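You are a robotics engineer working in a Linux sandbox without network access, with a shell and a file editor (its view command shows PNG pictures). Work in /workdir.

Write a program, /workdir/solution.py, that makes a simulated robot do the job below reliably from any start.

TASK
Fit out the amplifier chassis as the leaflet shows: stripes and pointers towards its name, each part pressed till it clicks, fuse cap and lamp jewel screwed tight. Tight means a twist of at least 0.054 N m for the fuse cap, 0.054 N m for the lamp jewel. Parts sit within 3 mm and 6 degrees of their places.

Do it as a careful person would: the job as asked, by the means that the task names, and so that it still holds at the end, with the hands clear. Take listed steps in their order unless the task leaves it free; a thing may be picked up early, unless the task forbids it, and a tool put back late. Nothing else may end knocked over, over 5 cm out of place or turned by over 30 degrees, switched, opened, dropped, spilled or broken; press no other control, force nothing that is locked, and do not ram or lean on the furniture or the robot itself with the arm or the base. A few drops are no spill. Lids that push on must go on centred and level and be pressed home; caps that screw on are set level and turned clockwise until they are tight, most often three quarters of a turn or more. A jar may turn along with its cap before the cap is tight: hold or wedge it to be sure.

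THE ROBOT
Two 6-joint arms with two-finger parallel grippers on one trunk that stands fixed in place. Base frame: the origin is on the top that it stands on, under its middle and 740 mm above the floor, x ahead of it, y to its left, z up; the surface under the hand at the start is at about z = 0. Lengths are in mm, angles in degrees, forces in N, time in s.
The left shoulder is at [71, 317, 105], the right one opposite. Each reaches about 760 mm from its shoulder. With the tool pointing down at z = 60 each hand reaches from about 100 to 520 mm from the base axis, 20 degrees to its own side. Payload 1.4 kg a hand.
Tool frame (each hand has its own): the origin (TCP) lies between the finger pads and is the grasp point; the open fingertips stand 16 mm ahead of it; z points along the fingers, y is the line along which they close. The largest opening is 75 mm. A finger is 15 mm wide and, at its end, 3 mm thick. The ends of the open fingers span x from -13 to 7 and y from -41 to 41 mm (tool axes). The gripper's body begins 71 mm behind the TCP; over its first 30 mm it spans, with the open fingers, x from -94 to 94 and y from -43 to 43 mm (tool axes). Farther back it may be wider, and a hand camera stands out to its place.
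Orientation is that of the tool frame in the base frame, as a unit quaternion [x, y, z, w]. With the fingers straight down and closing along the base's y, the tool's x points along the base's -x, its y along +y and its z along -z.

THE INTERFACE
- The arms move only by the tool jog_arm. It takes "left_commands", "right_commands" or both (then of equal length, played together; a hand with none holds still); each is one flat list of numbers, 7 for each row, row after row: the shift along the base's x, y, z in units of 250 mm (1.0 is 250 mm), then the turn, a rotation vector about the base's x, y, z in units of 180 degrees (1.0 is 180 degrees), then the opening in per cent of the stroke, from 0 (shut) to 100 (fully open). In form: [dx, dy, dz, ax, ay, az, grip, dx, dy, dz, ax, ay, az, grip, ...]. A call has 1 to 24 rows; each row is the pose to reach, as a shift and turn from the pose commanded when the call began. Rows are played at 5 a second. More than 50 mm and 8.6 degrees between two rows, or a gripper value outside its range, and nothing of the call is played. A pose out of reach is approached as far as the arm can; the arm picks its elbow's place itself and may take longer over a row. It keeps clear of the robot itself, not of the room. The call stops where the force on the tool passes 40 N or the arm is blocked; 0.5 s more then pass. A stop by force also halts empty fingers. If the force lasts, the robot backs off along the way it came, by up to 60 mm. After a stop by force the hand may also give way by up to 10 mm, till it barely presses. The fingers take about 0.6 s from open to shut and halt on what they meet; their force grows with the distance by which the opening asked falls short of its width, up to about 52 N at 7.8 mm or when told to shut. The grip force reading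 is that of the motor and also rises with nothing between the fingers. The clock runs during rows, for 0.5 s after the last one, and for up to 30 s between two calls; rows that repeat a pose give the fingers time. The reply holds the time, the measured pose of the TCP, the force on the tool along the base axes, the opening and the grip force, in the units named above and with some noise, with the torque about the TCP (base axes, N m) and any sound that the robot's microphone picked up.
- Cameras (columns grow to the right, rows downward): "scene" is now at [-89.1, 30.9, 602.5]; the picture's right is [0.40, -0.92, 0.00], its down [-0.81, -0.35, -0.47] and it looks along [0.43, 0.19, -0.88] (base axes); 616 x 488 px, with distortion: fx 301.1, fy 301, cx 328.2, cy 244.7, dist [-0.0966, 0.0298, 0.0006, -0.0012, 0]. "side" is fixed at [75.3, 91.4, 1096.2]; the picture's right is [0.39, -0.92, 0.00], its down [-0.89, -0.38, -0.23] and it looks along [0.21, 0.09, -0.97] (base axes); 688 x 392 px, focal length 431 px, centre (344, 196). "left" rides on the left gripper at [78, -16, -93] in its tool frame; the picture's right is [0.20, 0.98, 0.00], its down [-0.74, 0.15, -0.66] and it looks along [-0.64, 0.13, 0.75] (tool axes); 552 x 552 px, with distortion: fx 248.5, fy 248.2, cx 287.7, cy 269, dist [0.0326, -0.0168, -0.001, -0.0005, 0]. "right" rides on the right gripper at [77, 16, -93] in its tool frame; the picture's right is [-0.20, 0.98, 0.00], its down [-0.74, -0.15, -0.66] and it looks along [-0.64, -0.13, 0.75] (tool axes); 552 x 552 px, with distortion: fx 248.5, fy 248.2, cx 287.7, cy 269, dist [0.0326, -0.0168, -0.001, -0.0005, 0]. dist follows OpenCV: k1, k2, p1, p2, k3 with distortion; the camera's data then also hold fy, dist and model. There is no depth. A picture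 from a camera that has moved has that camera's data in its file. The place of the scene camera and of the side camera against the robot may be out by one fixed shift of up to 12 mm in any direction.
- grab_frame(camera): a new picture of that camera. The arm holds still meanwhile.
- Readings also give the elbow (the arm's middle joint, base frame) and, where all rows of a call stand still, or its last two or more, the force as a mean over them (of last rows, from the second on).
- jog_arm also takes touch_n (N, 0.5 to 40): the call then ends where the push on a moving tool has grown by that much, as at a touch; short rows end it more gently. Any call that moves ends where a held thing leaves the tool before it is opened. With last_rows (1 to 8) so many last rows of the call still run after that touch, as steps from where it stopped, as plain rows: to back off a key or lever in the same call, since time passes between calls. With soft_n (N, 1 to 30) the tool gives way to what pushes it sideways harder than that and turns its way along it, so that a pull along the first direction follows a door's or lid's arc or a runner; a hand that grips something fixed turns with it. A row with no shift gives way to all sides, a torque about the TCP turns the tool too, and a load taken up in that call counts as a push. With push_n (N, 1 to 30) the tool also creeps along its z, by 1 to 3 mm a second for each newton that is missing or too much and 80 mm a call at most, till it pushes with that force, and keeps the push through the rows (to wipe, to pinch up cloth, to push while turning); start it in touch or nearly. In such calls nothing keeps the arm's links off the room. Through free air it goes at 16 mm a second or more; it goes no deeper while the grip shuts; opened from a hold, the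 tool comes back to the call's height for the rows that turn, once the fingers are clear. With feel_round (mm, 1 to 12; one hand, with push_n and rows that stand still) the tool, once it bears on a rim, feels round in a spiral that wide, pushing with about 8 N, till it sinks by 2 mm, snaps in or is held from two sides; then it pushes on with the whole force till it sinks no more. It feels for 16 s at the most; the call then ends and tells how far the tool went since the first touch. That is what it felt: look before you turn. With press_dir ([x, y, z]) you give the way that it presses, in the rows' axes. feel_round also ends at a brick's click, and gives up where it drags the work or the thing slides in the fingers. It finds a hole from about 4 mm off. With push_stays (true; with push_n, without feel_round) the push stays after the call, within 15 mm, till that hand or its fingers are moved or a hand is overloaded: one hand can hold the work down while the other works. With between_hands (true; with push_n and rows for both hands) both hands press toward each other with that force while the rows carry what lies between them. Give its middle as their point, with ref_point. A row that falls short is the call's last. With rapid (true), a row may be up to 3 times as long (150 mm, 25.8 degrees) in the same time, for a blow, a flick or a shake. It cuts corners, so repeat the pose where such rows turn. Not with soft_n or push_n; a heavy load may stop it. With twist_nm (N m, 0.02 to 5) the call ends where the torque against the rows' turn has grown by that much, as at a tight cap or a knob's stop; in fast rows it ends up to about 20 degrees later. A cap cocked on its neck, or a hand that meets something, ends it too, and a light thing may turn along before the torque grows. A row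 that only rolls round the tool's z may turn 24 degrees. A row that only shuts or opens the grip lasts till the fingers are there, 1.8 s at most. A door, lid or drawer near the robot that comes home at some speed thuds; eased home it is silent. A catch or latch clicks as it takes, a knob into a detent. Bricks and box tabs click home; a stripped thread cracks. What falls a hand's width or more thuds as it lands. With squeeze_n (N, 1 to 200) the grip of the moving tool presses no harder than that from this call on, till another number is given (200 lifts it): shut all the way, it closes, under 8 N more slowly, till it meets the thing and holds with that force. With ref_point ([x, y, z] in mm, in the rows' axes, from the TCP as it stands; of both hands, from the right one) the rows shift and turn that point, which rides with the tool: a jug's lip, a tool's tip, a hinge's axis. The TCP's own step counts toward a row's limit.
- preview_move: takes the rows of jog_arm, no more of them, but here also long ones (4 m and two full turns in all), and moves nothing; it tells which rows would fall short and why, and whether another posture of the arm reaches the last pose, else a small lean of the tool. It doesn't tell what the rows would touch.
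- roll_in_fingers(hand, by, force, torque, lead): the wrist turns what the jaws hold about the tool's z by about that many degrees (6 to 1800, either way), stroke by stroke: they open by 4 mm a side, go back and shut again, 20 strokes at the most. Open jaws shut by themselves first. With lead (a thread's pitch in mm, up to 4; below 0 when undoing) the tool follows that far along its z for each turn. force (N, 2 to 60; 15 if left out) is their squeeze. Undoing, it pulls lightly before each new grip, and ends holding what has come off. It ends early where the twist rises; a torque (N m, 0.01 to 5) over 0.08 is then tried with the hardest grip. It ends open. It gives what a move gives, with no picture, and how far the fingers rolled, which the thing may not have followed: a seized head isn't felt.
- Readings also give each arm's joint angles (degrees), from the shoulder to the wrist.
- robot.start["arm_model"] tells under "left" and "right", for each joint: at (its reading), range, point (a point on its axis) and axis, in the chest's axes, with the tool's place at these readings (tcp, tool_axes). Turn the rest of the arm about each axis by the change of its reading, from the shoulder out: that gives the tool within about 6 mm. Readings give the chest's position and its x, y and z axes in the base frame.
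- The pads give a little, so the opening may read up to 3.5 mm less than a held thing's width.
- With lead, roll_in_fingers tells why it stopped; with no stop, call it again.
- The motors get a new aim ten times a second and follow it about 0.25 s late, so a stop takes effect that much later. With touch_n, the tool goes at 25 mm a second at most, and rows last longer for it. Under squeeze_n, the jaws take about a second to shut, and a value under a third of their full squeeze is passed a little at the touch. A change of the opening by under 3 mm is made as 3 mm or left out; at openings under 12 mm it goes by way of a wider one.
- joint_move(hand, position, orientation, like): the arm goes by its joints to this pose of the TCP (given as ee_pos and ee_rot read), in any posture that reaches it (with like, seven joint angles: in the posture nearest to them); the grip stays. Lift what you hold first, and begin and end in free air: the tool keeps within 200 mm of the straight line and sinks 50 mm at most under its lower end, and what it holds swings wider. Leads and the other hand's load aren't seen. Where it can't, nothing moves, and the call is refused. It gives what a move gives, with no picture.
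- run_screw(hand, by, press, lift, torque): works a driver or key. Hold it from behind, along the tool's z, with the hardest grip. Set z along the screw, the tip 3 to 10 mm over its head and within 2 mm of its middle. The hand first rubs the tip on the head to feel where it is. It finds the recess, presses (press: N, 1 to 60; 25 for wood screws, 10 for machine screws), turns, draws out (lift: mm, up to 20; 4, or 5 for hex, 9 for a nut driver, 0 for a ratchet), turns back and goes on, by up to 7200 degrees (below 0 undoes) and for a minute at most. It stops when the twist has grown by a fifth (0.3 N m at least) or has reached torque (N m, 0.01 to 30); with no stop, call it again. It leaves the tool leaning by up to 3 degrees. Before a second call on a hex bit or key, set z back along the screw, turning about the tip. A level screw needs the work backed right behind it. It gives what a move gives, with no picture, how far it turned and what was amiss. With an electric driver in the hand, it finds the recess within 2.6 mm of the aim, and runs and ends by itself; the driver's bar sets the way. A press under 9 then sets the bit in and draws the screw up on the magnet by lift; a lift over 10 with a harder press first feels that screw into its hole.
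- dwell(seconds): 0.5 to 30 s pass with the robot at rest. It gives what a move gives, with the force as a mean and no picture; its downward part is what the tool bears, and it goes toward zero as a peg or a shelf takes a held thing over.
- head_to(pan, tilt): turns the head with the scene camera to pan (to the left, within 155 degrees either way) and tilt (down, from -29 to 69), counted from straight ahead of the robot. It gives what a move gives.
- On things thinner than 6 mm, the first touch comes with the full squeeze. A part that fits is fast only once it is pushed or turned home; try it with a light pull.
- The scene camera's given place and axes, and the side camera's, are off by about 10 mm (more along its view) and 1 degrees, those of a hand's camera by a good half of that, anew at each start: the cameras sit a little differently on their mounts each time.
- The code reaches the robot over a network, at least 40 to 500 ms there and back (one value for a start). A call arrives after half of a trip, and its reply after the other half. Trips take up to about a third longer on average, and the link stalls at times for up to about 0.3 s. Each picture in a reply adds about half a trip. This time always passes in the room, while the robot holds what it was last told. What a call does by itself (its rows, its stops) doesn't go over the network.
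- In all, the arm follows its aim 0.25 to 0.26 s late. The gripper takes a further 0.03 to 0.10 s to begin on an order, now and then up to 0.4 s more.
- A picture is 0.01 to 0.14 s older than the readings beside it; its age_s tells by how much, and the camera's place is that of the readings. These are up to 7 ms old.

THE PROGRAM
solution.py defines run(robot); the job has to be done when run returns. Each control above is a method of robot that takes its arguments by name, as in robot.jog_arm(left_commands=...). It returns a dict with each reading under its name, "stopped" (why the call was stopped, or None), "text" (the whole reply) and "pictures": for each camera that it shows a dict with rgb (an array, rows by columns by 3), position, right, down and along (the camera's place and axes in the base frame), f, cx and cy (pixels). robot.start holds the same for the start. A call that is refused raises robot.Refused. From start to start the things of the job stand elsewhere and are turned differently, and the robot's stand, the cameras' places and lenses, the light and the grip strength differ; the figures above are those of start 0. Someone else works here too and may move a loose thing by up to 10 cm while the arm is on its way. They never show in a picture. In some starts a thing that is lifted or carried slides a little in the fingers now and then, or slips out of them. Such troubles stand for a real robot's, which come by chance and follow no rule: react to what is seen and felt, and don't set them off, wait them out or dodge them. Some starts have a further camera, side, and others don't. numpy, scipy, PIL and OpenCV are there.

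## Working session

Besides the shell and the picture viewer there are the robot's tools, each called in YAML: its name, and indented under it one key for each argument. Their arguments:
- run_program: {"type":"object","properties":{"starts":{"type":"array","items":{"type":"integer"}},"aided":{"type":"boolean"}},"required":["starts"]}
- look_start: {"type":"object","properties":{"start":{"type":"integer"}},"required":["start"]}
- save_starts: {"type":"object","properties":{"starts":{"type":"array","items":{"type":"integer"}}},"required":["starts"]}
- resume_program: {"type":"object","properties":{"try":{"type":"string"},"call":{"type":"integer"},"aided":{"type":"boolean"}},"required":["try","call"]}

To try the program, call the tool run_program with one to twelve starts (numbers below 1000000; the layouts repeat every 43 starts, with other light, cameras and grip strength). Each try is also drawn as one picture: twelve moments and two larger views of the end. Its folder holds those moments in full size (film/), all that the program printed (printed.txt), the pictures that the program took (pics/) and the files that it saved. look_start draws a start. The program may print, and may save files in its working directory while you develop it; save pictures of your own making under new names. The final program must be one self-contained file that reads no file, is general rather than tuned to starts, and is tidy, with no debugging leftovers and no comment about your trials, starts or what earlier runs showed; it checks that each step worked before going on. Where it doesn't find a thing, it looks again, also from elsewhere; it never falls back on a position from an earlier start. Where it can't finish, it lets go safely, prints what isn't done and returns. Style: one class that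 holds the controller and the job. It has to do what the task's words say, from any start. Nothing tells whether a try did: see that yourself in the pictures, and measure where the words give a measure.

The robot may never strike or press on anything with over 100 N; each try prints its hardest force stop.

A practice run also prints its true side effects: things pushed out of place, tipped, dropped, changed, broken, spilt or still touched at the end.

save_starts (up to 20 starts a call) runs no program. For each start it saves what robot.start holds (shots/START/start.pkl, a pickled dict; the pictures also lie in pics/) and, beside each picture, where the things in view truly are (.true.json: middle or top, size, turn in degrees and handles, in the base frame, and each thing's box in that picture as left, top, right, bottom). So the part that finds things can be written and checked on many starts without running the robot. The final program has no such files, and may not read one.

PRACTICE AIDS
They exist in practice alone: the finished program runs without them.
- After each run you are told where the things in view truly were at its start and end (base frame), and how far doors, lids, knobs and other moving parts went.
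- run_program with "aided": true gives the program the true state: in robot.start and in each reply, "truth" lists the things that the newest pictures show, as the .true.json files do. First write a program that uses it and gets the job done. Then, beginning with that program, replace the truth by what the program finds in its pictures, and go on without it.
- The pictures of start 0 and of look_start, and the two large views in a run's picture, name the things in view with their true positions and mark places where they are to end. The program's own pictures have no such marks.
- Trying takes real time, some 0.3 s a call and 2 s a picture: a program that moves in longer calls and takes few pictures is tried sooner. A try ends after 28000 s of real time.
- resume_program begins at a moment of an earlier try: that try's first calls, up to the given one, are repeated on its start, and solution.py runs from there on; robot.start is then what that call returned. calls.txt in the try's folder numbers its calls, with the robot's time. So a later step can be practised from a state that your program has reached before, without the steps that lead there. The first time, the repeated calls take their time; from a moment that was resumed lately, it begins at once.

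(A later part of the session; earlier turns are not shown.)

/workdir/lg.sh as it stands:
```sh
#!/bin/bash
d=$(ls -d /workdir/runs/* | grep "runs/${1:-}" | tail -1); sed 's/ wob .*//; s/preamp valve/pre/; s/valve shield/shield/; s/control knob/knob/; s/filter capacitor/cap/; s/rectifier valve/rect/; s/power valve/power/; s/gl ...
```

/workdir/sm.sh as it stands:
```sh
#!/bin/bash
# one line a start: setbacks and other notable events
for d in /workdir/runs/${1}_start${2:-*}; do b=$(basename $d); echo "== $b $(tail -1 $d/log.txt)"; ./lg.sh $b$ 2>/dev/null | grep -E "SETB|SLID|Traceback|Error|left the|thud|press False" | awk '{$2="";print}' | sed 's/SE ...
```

```bash
cd /workdir && ./sm.sh 035; W=185 ./lg.sh '035_start28$' | grep -E "knob" | awk '$1>900{$2="";print}' | grep -v plan | sed 's/ foot [-0-9]*//'
```

```text
== 035_start11 1170  3048s done 17 cpu 123
273  rect SLID [15.1 2.6 0 1.9 -10.6 0];293  rect SLID [24.7 4.3 11.6 3.1 -18 0];300  a rect did not stay where it was put;384  rect SLID [-0.3 0.2 -8.2 0.1 0.2 -4.9];979  the stripe of a knob does not show;1013  knob SLID [-1.2 -3.8 -0.3 0.4 -0.1 0];1013  the stripe of a knob does not show;1081  the stripe of a knob does not show;

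== 035_start15 1085  2572s done 13 cpu 135
198  rect SLID [0.8 0.5 -1.2 0 0 0];451  the right hand is caught on something;481  the right arm fell short: out of reach, approached as far as the ;515  the right hand is caught on something;532  no free way for the right arm;553  the right hand is caught on something;585  the right hand is caught on something;600  no free way for the right arm;618  the right hand is caught on something;633  no free way for the right arm;655  the right hand is caught on something;1004  the right hand is caught on something;1014  the right hand is caught on something;1085  no hand can bring a jewel to its place;

== 035_start18  980  2327s done 17 cpu 102
439  a fuse is not where it was;490  a fuse cap is not where it was;797  knob SLID [0.8 -5.2 -1.9 -0.8 -0.1 0];797  the stripe of a knob does not show;833  the left arm fell short: out of reach, approached as far as the a;924  knob SLID [-2.6 3.1 -0.1 0.2 0.2 0];924  the stripe of a knob does not show;

== 035_start20  997  2203s done 17 cpu 110
828  a knob is not where it was;858  knob SLID [3.4 -6.4 -0.7 -1.6 -0.9 0];858  the stripe of a knob does not show;949  the stripe of a knob does not show;

== 035_start28 1116  2411s done 17 cpu 132
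242  power SLID [-0.6 0.7 -2.5 0.4 0.2 0];290  a rect stands otherwise than it seemed;299  a rect is not where it was;396  no free way for the left arm;692  a fuse cap is not where it was;1081  a knob stands otherwise than it seemed;1087  a knob stands otherwise than it seemed;

== 035_start32 1169  2662s done 17 cpu 123
340  a rect does not go into its place;930  the right arm fell short: out of reach, approached as far as the ;996  the stripe of a knob does not show;1062  the stripe of a knob does not show;1093  the stripe of a knob does not show;1122  knob SLID [0.3 0.3 3 0.1 -0.2 0];1122  the stripe of a knob does not show;

== 035_start42 1100  2898s done 17 cpu 124
239  the left hand is caught on something;

1011  === seat 14 knob cpu 119
1011  PICK left knob at [-1.8 -230.2 -44.1] yaw -4.4 | err [-1.8 -0.2 0.9] T -5 tilt 0
1017  m True 0.82 0.59 knob at [-0.5 -230.2 -45] yaw -4.7 | err [-0.5 -0.2 0] T -5 tilt 0 known marks 0
1020  m True 0.74 0.61 knob at [-0.2 -230 -45] yaw -4.2 | err [-0.2 0 0] T -5 tilt 0 known marks 0
1025  m True 0.75 0.58 knob at [-0.3 -230 -45] yaw -4 | err [-0.3 0 0] T -5 tilt 0 known marks 0
1033  held knob at [-70.9 -32.9 37.9] yaw 0.1 tilt 0.4 | err [-0.9 -1 0.9] T -4 tilt 1 sup 0.55 0.50 apart 2.2 marks 5
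1037  held knob at [-70.7 -32.9 18.4] yaw 0.3 tilt 0.3 | err [-0.7 -0.9 1.4] T -4 tilt 0 sup 0.56 0.49 apart 2 marks 4
1045  === seat 15 knob cpu 123
1045  PICK right knob at [-1.9 -309.9 -44.1] yaw -5.5 | err [-1.9 0.2 0.9] T -6 tilt 0
1053  m True 0.82 0.57 knob at [-0.1 -310 -45] yaw -6.4 | err [-0.1 0 0] T -6 tilt 0 known marks 0
1056  m True 0.78 0.45 knob at [-0.2 -309.6 -44.9] yaw -6.4 | err [-0.2 0.4 0.1] T -6 tilt 0 known marks 0
1063  held knob at [-70.2 -78.2 38.6] yaw 0 tilt 0.2 | err [-0.2 0.8 -1.4] T 19 tilt 1 sup 0.48 0.41 apart 1.3 marks 8
1066  held knob at [-70.2 -78.1 17.7] yaw 0.1 | err [-0.2 0.9 -1.3] T 19 tilt 1 sup 0.51 0.44 apart 1.3 marks 8
1075  === seat 16 knob cpu 126
1076  PICK right knob at [-1.8 -389.6 -44] yaw -1.8 | err [-1.8 0.5 1] T -1 tilt 0
1081  m True 0.80 0.56 knob at [0.5 -390.2 -45] yaw -40.8 | err [0.5 -0.2 0] T -1 tilt 0 marks 0
1081  SETBACK a knob stands otherwise than it seemed
1081  === seat 16 knob cpu 127
1081  PICK right knob at [0.5 -390.2 -45] yaw -40.8 | err [0.5 -0.2 0] T -1 tilt 0
1087  m True 0.62 0.59 knob at [0.4 -390 -45] yaw -1.9 | err [0.4 0 0] T -1 tilt 0 known marks 0
1087  SETBACK a knob stands otherwise than it seemed
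1087  === seat 16 knob cpu 128
1087  PICK right knob at [0.4 -390 -45] yaw -1.9 | err [0.4 0 0] T -1 tilt 0
1091  m True 0.82 0.52 knob at [-0.8 -390 -45] yaw -2.4 | err [-0.8 0 0] T -1 tilt 0 known marks 0
1094  m True 0.74 0.48 knob at [-0.5 -389.9 -44.9] yaw -2.4 | err [-0.5 0.1 0.1] T -1 tilt 0 known marks 0
1101  held knob at [-70.6 -124.3 39] yaw 0.1 | err [0.4 -0.3 1] T 7 tilt 1 sup 0.40 0.41 apart 0.9 marks 5
1104  held knob at [-69.9 -123.9 19.3] yaw 0.3 tilt 0.3 | err [0.1 0 1.3] T 7 tilt 1 sup 0.43 0.42 apart 1 marks 5
```

```bash
cd /workdir; ls; wc -l src/*.py devjob.py; cat solution.py
```

```text
__pycache__
build.py
close.pkl
core.py
data.pkl
dev.py
devfit.py
devjob.py
ed.py
err.py
fake.py
fing.py
fm.pkl
full.sh
held.pkl
hyp.pkl
kin0.py
lab.py
lg.sh
log.txt
lying.pkl
marks.py
mkclose.py
mkdata.py
mkheld.py
mklying.py
mkpairs.py
mont.py
pairs.pkl
pics
poses6.pkl
prof.pkl
prof.py
prof2.py
res.sh
runs
rv.py
sfm.pkl
sfm.py
shots
show.sh
sm.sh
solution.py
src
src_v1
src_v2
src_v3
st
start0
t1.py
t10.py
t11.py
t12.py
t2.py
t20.py
t21.py
t22.py
t23.py
t24.py
t25.py
t26.py
t27.py
t28.py
t29.py
t3.py
t30.py
t31.py
t32.py
t33.py
t34.py
t35.py
t36.py
t37.py
t38.py
t4.py
t5.py
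t6.py
t7.py
t8.py
t9.py
tab.py
tab2.py
theld.py
theld2.log
theld2.py
tpairs.py
tplan.py
v
views6.pkl
vis.py
    15 src/a_head.py
    71 src/b_const.py
   103 src/b_kinds.py
   462 src/c_math.py
   215 src/d_class.py
   138 src/e_plan.py
   287 src/f_see.py
   296 src/g_find.py
   148 src/h_move.py
   248 src/i_hand.py
   143 src/j_job.py
     4 src/z_run.py
   129 devjob.py
  2259 total
import sys; sys.path.insert(0,'/workdir')
from devjob import *
def run(robot):
    A=Dev(robot)
    A.most=12
    A.go(A.work)
```

```bash
cd /workdir; cat src/a_head.py src/b_const.py src/b_kinds.py src/c_math.py
```

```text
"""Fits out the valve amplifier chassis as the leaflet shows."""
import re
from itertools import product
from types import SimpleNamespace

import cv2
import numpy as np
from PIL import Image, ImageDraw, ImageFont
from scipy.linalg import block_diag
from scipy.optimize import least_squares
from scipy.spatial.transform import Rotation

HANDS = {"left": -1, "right": 1}

Setback = RuntimeError
# ---------------------------------------------------------------- the robot (mm, degrees)

OPEN = 75.0
TCP_OFFSET = (44.0, 0.0, 166.3)
# Calibration of an arm: six joint offsets, the step from the camera's nominal tool frame to the
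# true one, how far joints 2 to 5 sag for each metre of lever that the hand's weight has, the base's step.
CALIBRATION_MEAN = np.array([0.0] * 12 + [0.9, 0.9, 5.4, 3.3] + [0.0, 0.0, 0.0, 0.0, -0.8])
CALIBRATION_SPREAD = np.array([2.0] * 6 + [5.0] * 3 + [0.6] * 3 + [0.5, 0.6, 1.5, 1.5] + [12.0] * 3 + [0.5, 0.6])
# What the calibration leaves unexplained at the TCP, mostly play in the joints.
WOBBLE = np.array([0.6, 0.6, 0.4, 0.2, 0.2, 0.2])
# A fading shake of all joints leaves them in the middle of their friction.
SHAKE = np.outer([0.6, 0.6, -0.5, -0.5, 0.4, 0.4, -0.3, -0.3, 0.2, 0.2, -0.1, -0.1, 0, 0], [1, 1, -1, 1, 1, 1])
# A slight wobble of all joints lets a part that is being lowered find its socket.
DITHER = np.array([0.3, 0.3, -0.4, 0.7, 0.6, 0.4])
# How far each joint gives way (degrees for each N m).
GIVE = np.degrees(1 / np.array([80, 80, 80, 10, 10, 10]))
# Outline of the finger on the camera's side and of the other one: tool x, depth behind the pad, tool z.
FINGER_OUTLINES = (
    np.array([(-53.4, 2.5, -37.9), (-17.5, 0, 1), (-4.9, 0, 15.2), (5.4, 0, 15), (5, 2.9, 16.8),
              (5.3, 7.8, -11.2), (5.1, 25, -51.9)]),
    np.array([(-53.9, 2.4, -37.5), (-18.1, 0, 2), (-5.6, 0, 16), (4.6, 0, 16.1), (5.6, 2.4, 16),
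              (5.6, 7.3, -11.2), (5.5, 22.6, -47.8), (4.2, 24.4, -59.8)]))
FINGER_ROOT = np.array([(6, 0, -17), (6, 4, -63), (6, 27, -63), (-62, 3, -57)])
# Cuts through a finger: tool z, its far edge's x, its thickness at the near and at the far edge.
FINGER_CUTS = np.array([(16, -5, 3, 3), (2, -18, 6, 4), (-14, -30, 9, 6), (-26, -42, 14, 9), (-38, -57, 20, 14),
                        (-45, -76, 23, 20), (-48, -94, 25, 24), (-62, -94, 27, 25)])
# The fingers' rail, the camera's boom, the camera and the wrist: from and to along tool x, y and z.
HAND_BOXES = ((-94, 8, -43, 43, -80, -56), (-16, 60, -22, 22, -108, -88), (60, 96, -34, 34, -112, -72),
              (-125, 37, -81, 81, -195, -137))
PALM = ((-94, 0, -56), (8, 0, -56), (8, 0, -88), (60, 0, -88), (60, 0, -72), (96, 0, -72))
AZIMUTHS = np.arange(0, 360, 10)
FINGER_GAP = 12.0
PARKED = np.array([-70.0, -15.0, 95.0, 70.0, 90.0, 0.0])

# ---------------------------------------------------------------- the map of heights

MAP_CORNER = np.array([-300.0, -1000.0])
MAP_CELL = 2.0
MAP_SHAPE = (650, 1000)
MARGINS = np.array([0, 2, 4, 6, 10, 14, 20, 28])

# ---------------------------------------------------------------- the chassis (origin: middle of its top)

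CHASSIS_TOP = 50.0
MARK_PITCH = 0.5
# Pin holes of a socket: radius of their ring, radius of a hole, their angles.
PIN_RINGS = {"octal": (8.73, 1.3, 22.5 + 45 * np.arange(8)), "noval": (5.95, 1.0, 36 * np.arange(-4, 5))}
# Names and sockets that a camera finds its place by: what, where, width, height.
MARKS = (
    ("FILTER", (43.0, 31.27, 0), 30.7, 6.6), ("FILTER", (43.0, -30.7, 0), 30.7, 6.6),
    ("RECT", (-28.92, 107.6, 0), 23.6, 6.3), ("POWER", (-28.83, 40.05, 0), 31.2, 6.2),
    ("POWER", (-28.83, -27.9, 0), 31.2, 6.2), ("FUSE 2A", (-24.85, -83.02, 0), 31.0, 5.6),
    ("PILOT", (-36.9, -128.2, 0), 25.6, 6.4), ("PRE 1", (-91.03, 122.76, 0), 25.8, 6.5),
    ("PRE 2", (-90.87, 70.04, 0), 25.4, 6.5), ("PRE 3", (-90.9, 17.9, 0), 25.0, 6.4),
    ("GAIN", (-90.9, -31.7, 0), 21.2, 6.2), ("TONE", (-90.85, -77.45, 0), 23.8, 6.4),
    ("LEVEL", (-90.87, -123.9, 0), 29.0, 6.6),
    *(("octal", (x, y, 14), 22, 21) for x, y in ((72, 31), (72, -31), (0, 108), (0, 40), (0, -28))),
    *(("noval", (-70, y, 11), 17, 16) for y in (122, 70, 18)))

# The chassis' box and transformers, the trays and the bin beside them: from and to along x and y, top.
FURNITURE = ((-109, 109, -148, 148, 0), (42, 102, 72, 142, 56), (42, 102, -142, -72, 56), (-170, 160, -760, -462, 25))
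TRAY_HALF = (129.8, 135.1)
TRAY_OFFSET = 310.0
TRAY_FLOOR = 5.0
TRAY_RIM = 12.7
TRAY_EDGE = 2.0
# The chassis' colour in units of the trays' grey.
CHASSIS_SHADE = 0.83
# Sockets and holders: radius and height.
FIXTURES = {"octal": (17.4, 13.3), "noval": (11, 11), "ring": (9, 12.3), "post": (6.8, 20), "lamp": (6.5, 17),
            "shaft": (3, 15)}

# ---------------------------------------------------------------- the parts (origin: foot; the stripe faces -x)

TINTS = ("dark", "smoky", "blue", "red", "cream", "yellow")
OCTAL_FOOT = ((0, 0), (3.9, 0), (3.9, 14))
# profile: radius and height; rims: heights of its sharp edges; paints: radius, from and to which height, tint;
# grips: heights to take it at; depth: how far ahead of the TCP it is held; bare: the fingertips stay above this height;
# stem: how deep it sits in its socket; rest: how far above its seat it stays unless pressed or screwed;
# blur: by how much a wrong pose may by chance fit a picture of it better than the right one;
# push: what presses it home (N); slots: where it waits (tray, x, y, height); seats: where it goes on the chassis.
KINDS = {
    "filter capacitor": dict(
        profile=(*OCTAL_FOOT, (16, 14), (16, 21), (16.4, 21.1), (16.4, 73), (15.6, 74.8), (12.5, 76.2), (0, 76.2)),
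        rims=(14, 21, 76.2), stripe=((16.5, 14.6), (16.5, 70)), stripe_width=4.4, stripe_tint="yellow",
        paints=((16, 14, 18, "dark"), (16, 28, 70, "blue")), blur=0.04,
        grips=(37, 50, 64), side_grips=(27, 39, 52, 66), depth=0, bare=15, squeeze=40,
        holder="octal", socket="octal", stem=14, rest=7.5, push=20,
        slots=[("left", 0, y, 7) for y in (-80, 80)], seats=[(72, -31, 0), (72, 31, 0)]),
    "power valve": dict(
        profile=(*OCTAL_FOOT, (15.9, 14), (15.9, 36.8), (14.6, 36.9), (14.6, 79), (13.2, 83.4), (7.8, 89.2), (0, 91.8)),
        rims=(14, 36.8), stripe=((16.1, 14.3), (16.1, 34.7)), stripe_width=4.4, stripe_tint="yellow",
        paints=((15, 16, 34, "dark"), (8, 44, 76, "dark")), blur=0.06,
        grips=(56, 70), side_grips=(26, 48, 60, 72), depth=0, bare=37, squeeze=30,
        holder="octal", socket="octal", stem=14, rest=7.5, push=26,
        slots=[("left", 77, y, 7) for y in (-80, 0)], seats=[(0, -28, 0), (0, 40, 0)]),
    "rectifier valve": dict(
        profile=(*OCTAL_FOOT, (16.2, 14), (16.2, 36.8), (14.1, 36.9), (17.2, 47.4), (19.6, 63), (18.2, 70.6),
                 (13.5, 80.6), (12.9, 89), (10, 93.8), (0, 99)),
        rims=(14, 36.8), stripe=((16.4, 14.4), (16.4, 34.8)), stripe_width=4.4, stripe_tint="yellow",
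        paints=((16, 16, 34, "red"), (8, 46, 70, "dark")), blur=0.06,
        grips=(63,), side_grips=(25, 63, 84), depth=0, bare=15, squeeze=30,
        holder="octal", socket="octal", stem=14, rest=7.5, push=26,
        slots=[("left", 77, 80, 7)], seats=[(0, 108, 0)]),
    "preamp valve": dict(
        profile=((0, 0), (6, 0), (6, 9), (10.6, 9), (10.6, 47), (9, 50.8), (1.2, 55.5), (1.1, 59), (0, 59)),
        rims=(), stripe=((10.8, 9.7), (10.8, 42.9)), stripe_width=4.4, stripe_tint="yellow",
        paints=((8, 14, 48, "smoky"),), blur=0.12,
        grips=(28, 38), side_grips=(18, 29, 40), depth=0, bare=10, squeeze=30,
        holder="noval", socket="noval", stem=9, rest=6, push=20,
        slots=[("left", -77, y, 9) for y in (-80, 0, 80)], seats=[(-70, y, 2) for y in (18, 70, 122)]),
    "valve shield": dict(
        profile=((0, 1), (12.8, 1), (12.8, 13), (12.8, 14.6), (12.8, 52.4), (12.8, 54), (12.8, 65.6), (5.6, 65.6), (0, 65.6)),
        rims=(13, 14.6, 52.4, 54, 65.6), stripe=None,
        paints=((12, 6, 56, "smoky"), (0, 65.6, 65.6, "dark")), blur=0.05,
        grips=(38, 52), side_grips=(20, 38, 56), depth=0, bare=2, squeeze=60,
        holder=None, socket=None, stem=62, rest=3.5, push=26,
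        slots=[("right", 77, y, 5) for y in (80, 0, -80)], seats=[(-70, y, -1.5) for y in (122, 70, 18)]),
    "glass fuse": dict(
        profile=((0, 0), (2.9, 0), (2.9, 33), (0, 33)),
        rims=(33,), stripe=None,
        paints=((2, 18, 32, "smoky"),), blur=0.22,
        grips=(28,), side_grips=(16, 27), depth=11, bare=22, squeeze=25,
        holder="ring", socket="post", stem=20.5, rest=0, push=0,
        slots=[("right", -77, 80, 5)], seats=[(-4, -83, 0)]),
    "lamp jewel": dict(
        profile=((0, 0), (10.6, 0), (10.6, 17.7), (8.9, 20), (0, 20)),
        rims=(17.7,), stripe=None,
        paints=((8, 12, 19, "red"),), blur=0.05,
        grips=(11,), side_grips=(10,), depth=7, bare=1.5, squeeze=25,
        holder=None, socket="lamp", stem=16, rest=3, push=0,
        slots=[("right", -77, -80, 5)], seats=[(-16, -128, 1)]),
    "fuse cap": dict(
        profile=((0, 0), (11.1, 0), (11.1, 21.7), (8.6, 24.4), (0, 24.4)),
        rims=(21.7,), stripe=None,
        paints=((10, 5, 22, "dark"),), blur=0.06,
        grips=(14,), side_grips=(12,), depth=5, bare=2, squeeze=25,
        holder=None, socket="post", stem=8.5, rest=3, push=0,
        slots=[("right", -77, 0, 5)], seats=[(-4, -83, 12)]),
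    "control knob": dict(
        profile=((0, 0), (13.5, 0), (13.5, 4), (10, 4), (10, 19.9), (0, 19.9)),
        rims=(4, 19.9), stripe=((10.6, 6), (10.6, 20.8), (0, 20.8)), stripe_width=2, stripe_tint="smoky",
        paints=((9, 6, 19, "cream"),), blur=0.05,
        grips=(13,), side_grips=(13,), depth=8, bare=4.5, squeeze=40,
        holder=None, socket="shaft", stem=15, rest=4.3, push=20,
        slots=[("right", 0, y, 5) for y in (80, 0, -80)], seats=[(-70, y, 0) for y in (-32, -78, -124)]),
}

# ---------------------------------------------------------------- the job

LEAFLET = (("filter capacitor",), ("power valve", "rectifier valve"), ("preamp valve",), ("valve shield",),
           ("glass fuse",), ("lamp jewel", "fuse cap"), ("control knob",))
# The first views: hand, what it looks at (in the chassis' frame), from how far.
SURVEY = (("right", (-30, -70, 0), 190), ("right", (-30, -70, 0), 190), ("right", (0, -290, -30), 210),
          ("right", (30, -310, -30), 210), ("right", (-20, -330, -30), 210),
          ("left", (-30, 50, 0), 190), ("left", (-30, 50, 0), 190), ("left", (0, 290, -20), 220),
          ("left", (30, 330, -20), 220), ("left", (40, 430, -30), 220), ("left", (0, 440, -30), 220))
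# What the hands keep clear of till they have seen the parts: from and to along x and y, top.
UNSEEN = ((-160, 170, 150, 560, 62), (-130, 130, -445, -175, 25))
RISE = 12.0
# How far ahead of the TCP a part may be held that is taken from the side.
SIDE_DEPTHS = (7, 11.5)
# What a move costs more that ends in a stopover, or in which the hand's camera does not see the part's stripe.
DETOUR, BLIND = 6.0, 3.0
# The cost of a move from which on it pays to take a neighbour out of the way first.
AWKWARD = 40.0
# How far (mm, degrees) the command may lie beyond the tool in a push; any further, and the arm counts as blocked.
MOST_LEAD = np.array([135, 25])
# Where a part is tried, in turn, round the place where its socket is seen: along the camera's sight and across it.
PECKS = ((0, 0), (1.8, 0), (-1.8, 0), (0, 1.5), (0, -1.5), (3.5, 0), (-3.5, 0))
# The twist beyond that of the loose thread at which a cap counts as tight (N m).
TIGHT = 0.1
MOST_TURNS = 5
MOST_MOVES = 12

# ---------------------------------------------------------------- poses


def shift(x, y, z):
    """Pose (4 x 4) that only shifts; the arguments may be arrays."""
    offset = np.stack(np.broadcast_arrays(x, y, z), -1)
    pose = np.tile(np.eye(4), offset.shape[:-1] + (1, 1))
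    pose[..., :3, 3] = offset
    return pose


def turn(axis, degrees):
    """Pose that only turns about the axis "x", "y" or "z"."""
    angle = np.radians(degrees)
    i, j = {"x": (1, 2), "y": (2, 0), "z": (0, 1)}[axis]
    pose = np.tile(np.eye(4), np.shape(angle) + (1, 1))
    pose[..., i, i] = pose[..., j, j] = np.cos(angle)
    pose[..., j, i] = np.sin(angle)
    pose[..., i, j] = -np.sin(angle)
    return pose


def to_pose(step):
    """Pose from a shift (mm) and a rotation vector (degrees)."""
    step = np.array(step, float)
    pose = shift(*step[..., :3].T)
    pose[..., :3, :3] = Rotation.from_rotvec(step[..., 3:], degrees=True).as_matrix()
    return pose


def to_step(pose):
    return np.concatenate([pose[..., :3, 3], Rotation.from_matrix(pose[..., :3, :3]).as_rotvec(degrees=True)], -1)


def small_step(pose):
    """Like to_step, for turns of a few degrees and arrays of any shape."""
    skew = pose[..., :3, :3] - np.swapaxes(pose[..., :3, :3], -1, -2)
    return np.concatenate([pose[..., :3, 3], np.degrees(skew[..., [2, 0, 1], [1, 2, 0]]) / 2], -1)


def inverse(pose):
    return np.linalg.inv(pose)


def carry(pose, points):
    """Points (n x 3) carried by one pose or by an array of poses."""
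    return np.asarray(points, float) @ np.swapaxes(pose[..., :3, :3], -1, -2) + pose[..., None, :3, 3]


def unit(vector):
    return vector / np.maximum(np.linalg.norm(vector, axis=-1, keepdims=True), 1e-9)


def wrapped(degrees):
    return (degrees + 180) % 360 - 180


def heading(vector):
    return np.degrees(np.arctan2(vector[..., 1], vector[..., 0]))


# ---------------------------------------------------------------- pictures


def project(view, points):
    """Pixels at which a view shows points of the base frame."""
    local = (np.asarray(points, float) - view.pose[:3, 3]) @ view.pose[:3, :3]
    x, y = np.moveaxis(np.clip(local[..., :2] / np.maximum(local[..., 2:], 1e-3), -1.7, 1.7), -1, 0)
    k1, k2, p1, p2, k3 = view.dist
    r2 = x * x + y * y
    gain = 1 + r2 * (k1 + r2 * (k2 + r2 * k3))
    bent = [x * gain + 2 * p1 * x * y + p2 * (r2 + 2 * x * x), y * gain + p1 * (r2 + 2 * y * y) + 2 * p2 * x * y]
    return np.stack(bent, -1) * view.focal + view.centre


def sample(image, pixels):
    """Values of an image at an array of pixels; zero outside of it."""
    flat = np.asarray(pixels, np.float32).reshape(-1, 2)
    padded = np.zeros((len(flat) // 1024 + 1, 1024, 2), np.float32)
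    padded.reshape(-1, 2)[:len(flat)] = flat
    values = cv2.remap(image, padded, None, cv2.INTER_LINEAR)
    return values.reshape(-1, *image.shape[2:])[:len(flat)].reshape(pixels.shape[:-1] + image.shape[2:])


def gradients(image):
    smooth = cv2.GaussianBlur(image, (0, 0), 0.7)
    return [np.atleast_3d(cv2.Sobel(smooth, -1, 1 - k, k, scale=1 / 8)) for k in (0, 1)]


def tints(rgb):
    """How well each pixel shows each of the TINTS; its colour is given in units of the trays' grey."""
    red, green, blue = cv2.split(np.log(cv2.GaussianBlur(rgb, (0, 0), 1.0) + 0.03))
    ramp = lambda value, none, full: np.clip((value - none) / (full - none), 0, 1)
    reddish, bluish = ramp(red - green, 0.35, 0.6), ramp(blue - red, 0.25, 0.5)
< truncated lines 285-367 >
...2.5), mean=None):
    """Fits the step of a rigid thing's frame that lays its outline on the edges of one or more views.

    outlines(step) gives (view, frame, points, tangents, signs) for each view. Returns the step,
    the information that the edges give on it and the share of the outline that lies on an edge."""
    spread = np.maximum(spread, 1e-3)
    mean = np.zeros(6) if mean is None else mean
    step, information, support = np.zeros(6), np.zeros((6, 6)), 0.0
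    for reach in reaches:
        found = []
        for view, frame, points, tangents, signs in outlines(step):
            if len(points):
                pixels = project(view, carry(frame, points))
                normals = unit(project(view, carry(frame, points + 0.1 * tangents)) - pixels)[:, ::-1] * [1, -1]
                slopes = np.einsum("ni,nij->nj", normals, pixel_slopes(view, frame, points))
                found.append((slopes, *edge_candidates(view, pixels, normals, signs, reach)))
        if not found:
            return step, np.zeros((6, 6)), 0.0
        slopes, offsets, weights = (np.concatenate(column) for column in zip(*found))
        move = np.zeros(6)
        if reach > 3:
            lags = np.arange(-reach - 3, reach + 3.1, 0.25)
            table = (weights[..., None] * np.exp(-0.5 * ((lags - offsets[..., None]) / (0.4 + reach / 12)) ** 2)).max(1)

            def score(moves):
                index = np.clip(np.round((moves @ slopes.T - lags[0]) * 4).astype(int), 0, len(lags) - 1)
                prior = (((step + moves - mean) / spread) ** 2).sum(1)
                return table[np.arange(len(table)), index].sum(1) - 0.004 * len(table) * prior

            pixel_gain = np.sqrt((slopes ** 2).mean(0)) + 1e-9
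            move = search(score, np.minimum(spread, 0.6 * reach / pixel_gain))
        for sigma in (1.0, 0.8, 0.6, 0.5, 0.5):
            gaps = offsets - (slopes @ move)[:, None]
            pull = weights * np.exp(-0.5 * (gaps / sigma) ** 2)
            support = pull.max(1).mean()
            pull = pull / (pull.sum(1, keepdims=True) + 0.15)
            information = slopes.T * pull.sum(1) @ slopes
            move = move + np.linalg.solve(information + np.diag(spread ** -2.0),
                                          slopes.T @ (pull * gaps).sum(1) - (step + move - mean) / spread ** 2)
        step = to_step(to_pose(step) @ to_pose(move))
    return step, information, support


# ---------------------------------------------------------------- shapes


def spread_along(line, pitch):
    """Points at most a pitch apart along a polyline."""
    line = np.asarray(line, float)
    pieces = [np.linspace(a, b, int(np.linalg.norm(b - a) / pitch) + 1, endpoint=False) for a, b in zip(line, line[1:])]
    return np.vstack(pieces + [line[-1:]])


def turned_points(profile, pitch):
    """Points on the body that a profile (radius, height) sweeps round the z axis."""
    rings = []
    for radius, height in spread_along(profile, pitch):
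        angles = np.linspace(0, 2 * np.pi, int(2 * np.pi * radius / pitch) + 1, endpoint=False)
        rings.append(np.stack([radius * np.cos(angles), radius * np.sin(angles), np.full_like(angles, height)], 1))
    return np.vstack(rings)


def box_points(x0, x1, y0, y1, z0, z1, pitch):
    """Points on the faces of a box."""
    axes = [np.linspace(a, b, int(np.ceil((b - a) / pitch)) + 1) for a, b in ((x0, x1), (y0, y1), (z0, z1))]
    points = np.stack(np.meshgrid(*axes), -1).reshape(-1, 3)
    return points[(np.isclose(points, (x0, y0, z0)) | np.isclose(points, (x1, y1, z1))).any(1)]


def finger_points(opening):
    """Points on those faces of the fingers that can meet something, in the tool frame."""
    points = []
    for z, far, near_depth, far_depth in spread_along(FINGER_CUTS, 14):
        for share in np.linspace(0, 1, int((7 - far) / 17) + 2):
            x, depth = 7 + share * (far - 7), near_depth + share * (far_depth - near_depth)
            inner = share in (0, 1)
            points += [(x, side * (opening / 2 + d), z) for side in (-1, 1) for d in (depth, 0)[:1 + inner]]
    return points


def gripper_points(opening):
    """Points on those faces of the hand that can meet something, in the tool frame."""
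    points = finger_points(opening)
    for x0, x1, y0, y1, z0, z1 in HAND_BOXES:
        if z1 > -100:
            points += list(box_points(x0, x1, y0, y1, z1, z1, 18))
        for z in (z0, z1)[:1 + (z1 <= -100)]:
            points += list(spread_along([(x0, y0, z), (x1, y0, z), (x1, y1, z), (x0, y1, z), (x0, y0, z)], 28))
    return np.array(points)


def tray_outline(eye):
    """Points and tangents of a tray's outer edge as it shows from a point in its frame."""
    points, tangents = [], []
    for outward in np.array([(1, 0, 0), (0, 1, 0), (-1, 0, 0), (0, -1, 0)]):
        tangent = np.cross([0, 0, 1], outward)
        half, length = np.abs(outward[:2]) @ TRAY_HALF, np.abs(tangent[:2]) @ TRAY_HALF - 14
        sight = unit(np.array([eye @ outward - half, eye[2]]))
        height = TRAY_RIM / 2 if sight[0] > 0 else TRAY_RIM - TRAY_EDGE
        middle = outward * (half - TRAY_EDGE * (1 - sight[1])) + [0, 0, height - TRAY_EDGE * sight[0]]
        points += [middle + t * tangent for t in np.linspace(-length, length, 40)]
        tangents += [tangent] * 40
    return np.array(points), np.array(tangents)


def inside_body(profile, points, slack=0.0):
    radii, heights = np.transpose(profile)
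    return np.hypot(points[..., 0], points[..., 1]) < np.interp(points[..., 2], heights, radii, -99, -99) + slack


def inside_gripper(opening, points, slack=1.5):
    x, y, z = np.moveaxis(points, -1, 0)
    far, thickness = (np.interp(z, FINGER_CUTS[::-1, 0], FINGER_CUTS[::-1, k]) for k in (1, 2))
    behind_pad = np.abs(y) - opening / 2
    finger = (z < 16 + slack) & (x > far - slack) & (behind_pad > 0) & (behind_pad < thickness + slack)
    return (x < 6 + slack) & (finger | (z < -56 + slack) & (np.abs(y) < 50))


def body_outline(kind, eye, pitch=1.5):
    """Points and tangents of a part's silhouette and rims as they show from a point in its frame."""
    profile, points, tangents = np.array(kind.profile, float), [], []
    normals = np.diff(profile, axis=0)[:, ::-1] * [1, -1]
    distance, towards = np.hypot(*eye[:2]), np.arctan2(eye[1], eye[0])
    for k, (radius, height) in enumerate(profile[1:-1]):
        angles = np.linspace(-np.pi, np.pi, int(2 * np.pi * radius / pitch) + 4, endpoint=False)
        sight = np.stack([distance * np.cos(angles) - radius, np.full_like(angles, eye[2] - height)])
        below, above = normals[k:k + 2] @ sight > 0
        angles = towards + angles[(below | above) if height in kind.rims else (below != above)]
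        points.append(np.stack([radius * np.cos(angles), radius * np.sin(angles), np.full_like(angles, height)], 1))
        tangents.append(np.stack([-np.sin(angles), np.cos(angles), 0 * angles], 1))
    for low, high, normal in zip(profile, profile[1:], normals):
        cosine = normal @ (low - [0, eye[2]]) / (normal[0] * distance + 1e-9)
        if abs(cosine) < 1:
            count = int(np.linalg.norm(high - low) / pitch) + 1
            line = low + (high - low) * (np.arange(count)[:, None] + 0.5) / count
            for angle in towards + np.arccos(cosine) * np.array([-1, 1]):
                plane = np.array([(np.cos(angle), np.sin(angle), 0), (0, 0, 1)])
                points.append(line @ plane)
                tangents.append(np.tile(unit(high - low) @ plane, (count, 1)))
    return np.vstack(points), np.vstack(tangents)


def stripe_outline(kind, pitch=1.5):
    """Points and tangents of the edges of a part's stripe or pointer."""
    line = spread_along([(-radius, 0, height) for radius, height in kind.stripe], pitch)
    middles, along, across = (line[1:] + line[:-1]) / 2, unit(np.diff(line, axis=0)), np.array([0, 1.0, 0])
    ends = [end + share * kind.stripe_width * across for end in line[[0, -1]] for share in (-0.25, 0, 0.25)]
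    points = np.vstack([middles - across * kind.stripe_width / 2, middles + across * kind.stripe_width / 2, ends])
    return points, np.vstack([along, along, np.tile(across, (6, 1))])


def behind_body(kind, points, eye):
    """Which points on a part, in its frame, the part itself hides."""
    rays = points[:, None] + unit(eye - points)[:, None] * np.geomspace(1.5, 70, 16)[:, None]
    return inside_body(kind.profile, rays, -0.3).any(1)


def map_cells(points):
    cells = np.rint((np.nan_to_num(points[..., :2]) - MAP_CORNER) / MAP_CELL).astype(np.int32)
    return cells[..., 0].clip(0, MAP_SHAPE[0] - 1) * MAP_SHAPE[1] + cells[..., 1].clip(0, MAP_SHAPE[1] - 1)


def height_layers(clouds):
    """For each margin, the height above which a point is that far clear of the table and of all the clouds."""
    heights = np.zeros(MAP_SHAPE, np.float32)
    for cloud in clouds:
        np.maximum.at(heights.reshape(-1), map_cells(cloud), cloud[:, 2].astype(np.float32))
    layers = [heights]
    for growth in np.diff(MARGINS):
        size = 2 * round(growth / MAP_CELL) + 1
        layers.append(cv2.dilate(layers[-1], cv2.getStructuringElement(cv2.MORPH_ELLIPSE, (size, size))) + float(growth))
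    return np.array(layers).reshape(len(MARGINS), -1)


def clearance(layers, poses, points):
    """For each pose, the largest margin that all the points keep when it carries them; below 0 if they sink in."""
    shape, poses = poses.shape[:-2], poses.reshape(-1, 4, 4).astype(np.float32)
    result = np.empty(len(poses))
    for first in range(0, len(poses), 1000):
        chunk = poses[first:first + 1000]
        placed = np.asarray(points, np.float32) @ np.swapaxes(chunk[:, :3, :3], 1, 2) + chunk[:, None, :3, 3]
        cells, heights = map_cells(placed), placed[..., 2]
        found = np.minimum((heights - layers[0][cells]).min(1), 0)
        clear = np.flatnonzero(found >= 0)
        for margin, layer in zip(MARGINS[1:], layers[1:]):
            clear = clear[(heights[clear] >= layer[cells[clear]]).all(1)]
            found[clear] = margin
        result[first:first + 1000] = found
    return np.nan_to_num(result, nan=-99.0).reshape(shape)


def make_shape(profile, rims):
    radii, heights = np.transpose(profile)
    return SimpleNamespace(profile=profile, rims=rims, radius=radii.max(), height=heights.max(),
                           cloud=turned_points(profile, 1.3), hull=turned_points(profile, 11))


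def with_fixture(kind, fixture, top):
    """The shape of a part together with the socket or holder that it stands in, up to a height."""
    radii, heights = np.transpose(kind.profile)
    low, radius = top - fixture.kind.height, fixture.kind.radius
    profile = ((0, low), (radius, low), (radius, top), (np.interp(top, heights, radii), top),
               *(point for point in kind.profile if point[1] > top))
    return SimpleNamespace(profile=profile, rims=(low, top, *kind.rims))


def paint_dabs(kind):
    """Where a kind's colours show and where not: towards the eye, aside, height, tint, share of the score."""
    radii, heights = np.transpose(kind.profile)
    dabs = []
    for radius, low, high, tint in kind.paints:
        levels = np.linspace(low, high, 2 + int((high - low) / 14))
        share = 0.5 / len(levels) / len(kind.paints)
        for z, side in product(levels, (-1, 1)):
            beside = np.interp(z, heights, radii) + 7
            dabs.append((0.85 * radius, side * 0.5 * radius, z, TINTS.index(tint), share))
            dabs.append((0, side * beside, min(z, kind.height - 4), TINTS.index(tint), -share / 2))
    return np.array(dabs, np.float32)


def ways_to_hold(kind, styles):
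    """The tool's poses in a part's frame, by style (tilt, height and depth of the grip, lowest fingertip) and azimuth."""
    tilt, grip, depth, bare = np.transpose(styles)
    tools = shift(0, 0, grip) @ turn("y", 180 - tilt) @ shift(1.5, 0, -depth)
    tips = carry(tools, [(-5, 0, 16), (5.5, 0, 16), (-17, 0, 1)])[..., 2].min(1)
    palm = carry(tools, spread_along(PALM, 5))
    beside = np.linalg.norm(palm[..., :2], axis=-1) > kind.radius + 6
    usable = (tips >= bare) & (beside | (np.abs(palm[..., 2] - kind.height / 2) > kind.height / 2 + 6)).all(1)
    cosine, sine = np.abs(np.cos(np.radians(tilt))) + 1e-3, np.abs(np.sin(np.radians(tilt))) + 1e-3
    lengthwise = np.where(np.abs(tilt) < 90, kind.height - tips, grip + 16) + 14
    retreat = np.minimum(lengthwise / cosine, (kind.radius + 30 - depth * sine) / sine)
    cost = (np.minimum(np.abs(tilt), 70) / 45) ** 2 + (depth - kind.depth).clip(0) ** 3 / 400
    tools = turn("z", AZIMUTHS) @ tools[usable, None]
    eyes = carry(tools, [(78, 0, -93)])[..., 0, :]
    blind = np.interp(np.abs(heading(-eyes)) + (np.linalg.norm(eyes[..., :2], axis=-1) < 45) * 90, (20, 50), (0, 1))
    return SimpleNamespace(tool=tools, retreat=retreat[usable], tilt=tilt[usable], cost=cost[usable], blind=blind)


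def make_kind(name, facts):
    kind = make_shape(facts["profile"], facts["rims"])
    vars(kind).update(facts, name=name)
    kind.dabs = paint_dabs(kind)
    styles = list(product(range(-90, 91, 10), kind.grips, [kind.depth], [kind.bare]))
    kind.grasps = ways_to_hold(kind, styles)
    styles += product([*range(-130, -40, 10), *range(50, 131, 10)], kind.side_grips, SIDE_DEPTHS, [-99])
    kind.side_grasps = ways_to_hold(kind, styles)
    radii, heights = np.transpose(kind.profile)
    kind.width = 2 * np.interp(kind.grips + kind.side_grips, heights, radii).min()
    kind.opening = 2 * kind.radius + FINGER_GAP
    kind.hand = np.vstack([gripper_points(kind.opening), finger_points(kind.width)])
    tilts = turn("y", np.arange(80, 101)) @ shift(0, 0, -kind.height / 2)
    lowest = carry(tilts, kind.cloud)[..., 2].min(1)
    kind.lying = shift(0, 0, -lowest.max()) @ tilts[lowest.argmax()]
    kind.screwed = kind.rest > 0 and not kind.push
    return kind


def make_spot(landmark, local, sunk=0.0, fixture=None, kind=None):
    """A place for a part: its pose there and how deep it sits; a spot for one kind is that kind's seat."""
    return SimpleNamespace(landmark=landmark, local=local, sunk=sunk, fixture=fixture, kind=kind,
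                           final=kind is not None, done=False)


def suits(spot, part):
    return spot.kind is part.kind if spot.final else spot.fixture.name == part.kind.holder


def middle(part):
    return carry(part.pose, [(0, 0, part.kind.height / 2)])[0]


def level(kind, pose):
    """A level frame in the middle of a part with this pose; its x points the way that the part leans."""
    return shift(*carry(pose, [(0, 0, kind.height / 2)])[0]) @ turn("z", heading(pose[:3, 2]))


def is_upright(pose):
    return pose[2, 2] > 0.96


def turn_costs(here, there):
    """From the costs of all grasps at two places: those of each move, by hand, style, azimuth and turn on the way."""
    count = len(AZIMUTHS)
    return here[..., None] + there[..., (np.arange(count)[:, None] + np.arange(count)) % count]
```

```bash
cd /workdir; sed -n 84,185p src/c_math.py
```

```text
def gradients(image):
    smooth = cv2.GaussianBlur(image, (0, 0), 0.7)
    return [np.atleast_3d(cv2.Sobel(smooth, -1, 1 - k, k, scale=1 / 8)) for k in (0, 1)]


def tints(rgb):
    """How well each pixel shows each of the TINTS; its colour is given in units of the trays' grey."""
    red, green, blue = cv2.split(np.log(cv2.GaussianBlur(rgb, (0, 0), 1.0) + 0.03))
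    ramp = lambda value, none, full: np.clip((value - none) / (full - none), 0, 1)
    reddish, bluish = ramp(red - green, 0.35, 0.6), ramp(blue - red, 0.25, 0.5)
    plain = (1 - reddish) * (1 - bluish)
    cream = ramp(green - blue, 0.04, 0.1) * ramp(red - green, 0.16, 0.11) * ramp(green, -0.6, -0.35)
    yellow = ramp(green - blue, 0.4, 0.7) * ramp(red - green, 0.4, 0.25)
    dark, smoky = ramp(green, -0.4, -0.85) * plain, ramp(green, -0.08, -0.35) * plain
    return np.array([dark, smoky, bluish, reddish, cream, yellow], np.float16)


def in_sight(view, points):
    return sample(view.free, project(view, points)) > 0.99


def pixel_slopes(view, frame, points):
    """How the pixels of points move (n x 2 x 6) as their frame takes a small step."""
    nudged = frame @ to_pose(np.eye(6) * 0.01)
    return np.moveaxis(project(view, carry(nudged, points)) - project(view, carry(frame, points)), 0, -1) / 0.01


def level_grid(centre, half_x, half_y, pitch):
    """Level grid of points, laid out as seen from the front: rows run towards -x, columns towards -y."""
    x, y = (np.arange(round(h / pitch), -round(h / pitch) - 1, -1) * pitch for h in (half_x, half_y))
    return np.stack(np.broadcast_arrays(x[:, None], y[None, :], 0.0), -1) + centre


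def peak_offset(before, at, after):
    """Where a parabola through three values peaks, in steps from the middle one."""
    return np.clip((after - before) / np.maximum(2 * (2 * at - before - after), 1e-9), -0.5, 0.5)


def search(score, spread, rounds=5, samples=1500):
    """Cross-entropy search round zero for the step with the highest score."""
    rng = np.random.default_rng(0)
    steps = rng.normal(size=(samples, len(spread))) * spread
    steps[0] = 0
    for _ in range(rounds):
        elite = steps[np.argsort(-score(steps))[:samples // 40]]
        steps = elite[rng.integers(len(elite), size=samples) * rng.integers(2, size=samples)]
        steps = steps + rng.normal(size=(samples, len(elite))) @ (elite - elite.mean(0)) * 0.7 / np.sqrt(len(elite))
        steps[:len(elite)] = elite
    return steps[np.argmax(score(steps))]


def mark_picture(name, width, height):
    """What a name or a socket of the chassis looks like from above, and the mask of what counts."""
    fine = MARK_PITCH / 8
    grid = level_grid(0, height / 2 + 1.5, width / 2 + 1, MARK_PITCH)
    rows, columns = grid.shape[:2]
    canvas = np.zeros((rows * 8, columns * 8), np.float32)
    mask = np.ones((rows, columns), np.float32)
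    if name in PIN_RINGS:
        radius, hole, angles = PIN_RINGS[name]
        for angle in np.radians(angles):
            spot = np.array(canvas.shape[::-1]) / 2 - 0.5 - radius / fine * np.array([np.sin(angle), np.cos(angle)])
            cv2.circle(canvas, np.round(spot * 16).astype(int), round(hole / fine * 16), -1, -1, shift=4)
        mask *= np.abs(np.linalg.norm(grid, axis=-1) - radius - 0.5) < 2.8
    else:
        sheet = Image.new("L", (700, 140))
        ImageDraw.Draw(sheet).text((20, 10), name, 255, ImageFont.load_default(90), stroke_width=4)
        size = (2 * round(width / fine / 2), 2 * round(height / fine / 2))
        top, left = (canvas.shape[0] - size[1]) // 2, (canvas.shape[1] - size[0]) // 2
        canvas[top:top + size[1], left:left + size[0]] = np.array(sheet.crop(sheet.getbbox()).resize(size)) / 255
    return cv2.GaussianBlur(cv2.resize(canvas, (columns, rows), interpolation=cv2.INTER_AREA), (0, 0), 1.0), mask


def edge_candidates(view, pixels, normals, signs, reach):
    """The four clearest edges along each normal: their offsets (px) and weights.

    A sign of 1 asks for an edge that is brighter along the normal, -1 for a darker one, 0 for either."""
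    steps = np.arange(-reach - 0.5, reach + 0.6, 0.5)
    spots = pixels[:, None] + normals[:, None] * steps[:, None]
    along = normals[:, None, ::-1] * [1, -1]
    gx, gy = (sum(sample(g, spots + k * along) for k in (-1, 0, 1)) / 3 for g in view.gradients)
    across = gx * normals[:, None, :1] + gy * normals[:, None, 1:]
    strength = np.linalg.norm(across, axis=-1)
    aligned = strength ** 2 / ((gx ** 2 + gy ** 2).sum(-1) + 1e-6)
    weight = aligned ** 3 * strength ** 2 / (strength ** 2 + 4.0 ** 2) * (across.sum(-1) * signs[:, None] >= 0)
    before, at, after = strength[:, :-2], strength[:, 1:-1], strength[:, 2:]
    weight = weight[:, 1:-1] * (at > before) * (at >= after)
    offset = steps[1:-1] + 0.5 * peak_offset(before, at, after)
    best = np.argsort(-weight, axis=1)[:, :4]
    return np.take_along_axis(offset, best, 1), np.take_along_axis(weight, best, 1)


def fit_outline(outlines, spread, reaches=(12, 5, 2.5), mean=None):
    """Fits the step of a rigid thing's frame that lays its outline on the edges of one or more views.

    outlines(step) gives (view, frame, points, tangents, signs) for each view. Returns the step,
    the information that the edges give on it and the share of the outline that lies on an edge."""
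    spread = np.maximum(spread, 1e-3)
    mean = np.zeros(6) if mean is None else mean
    step, information, support = np.zeros(6), np.zeros((6, 6)), 0.0
```

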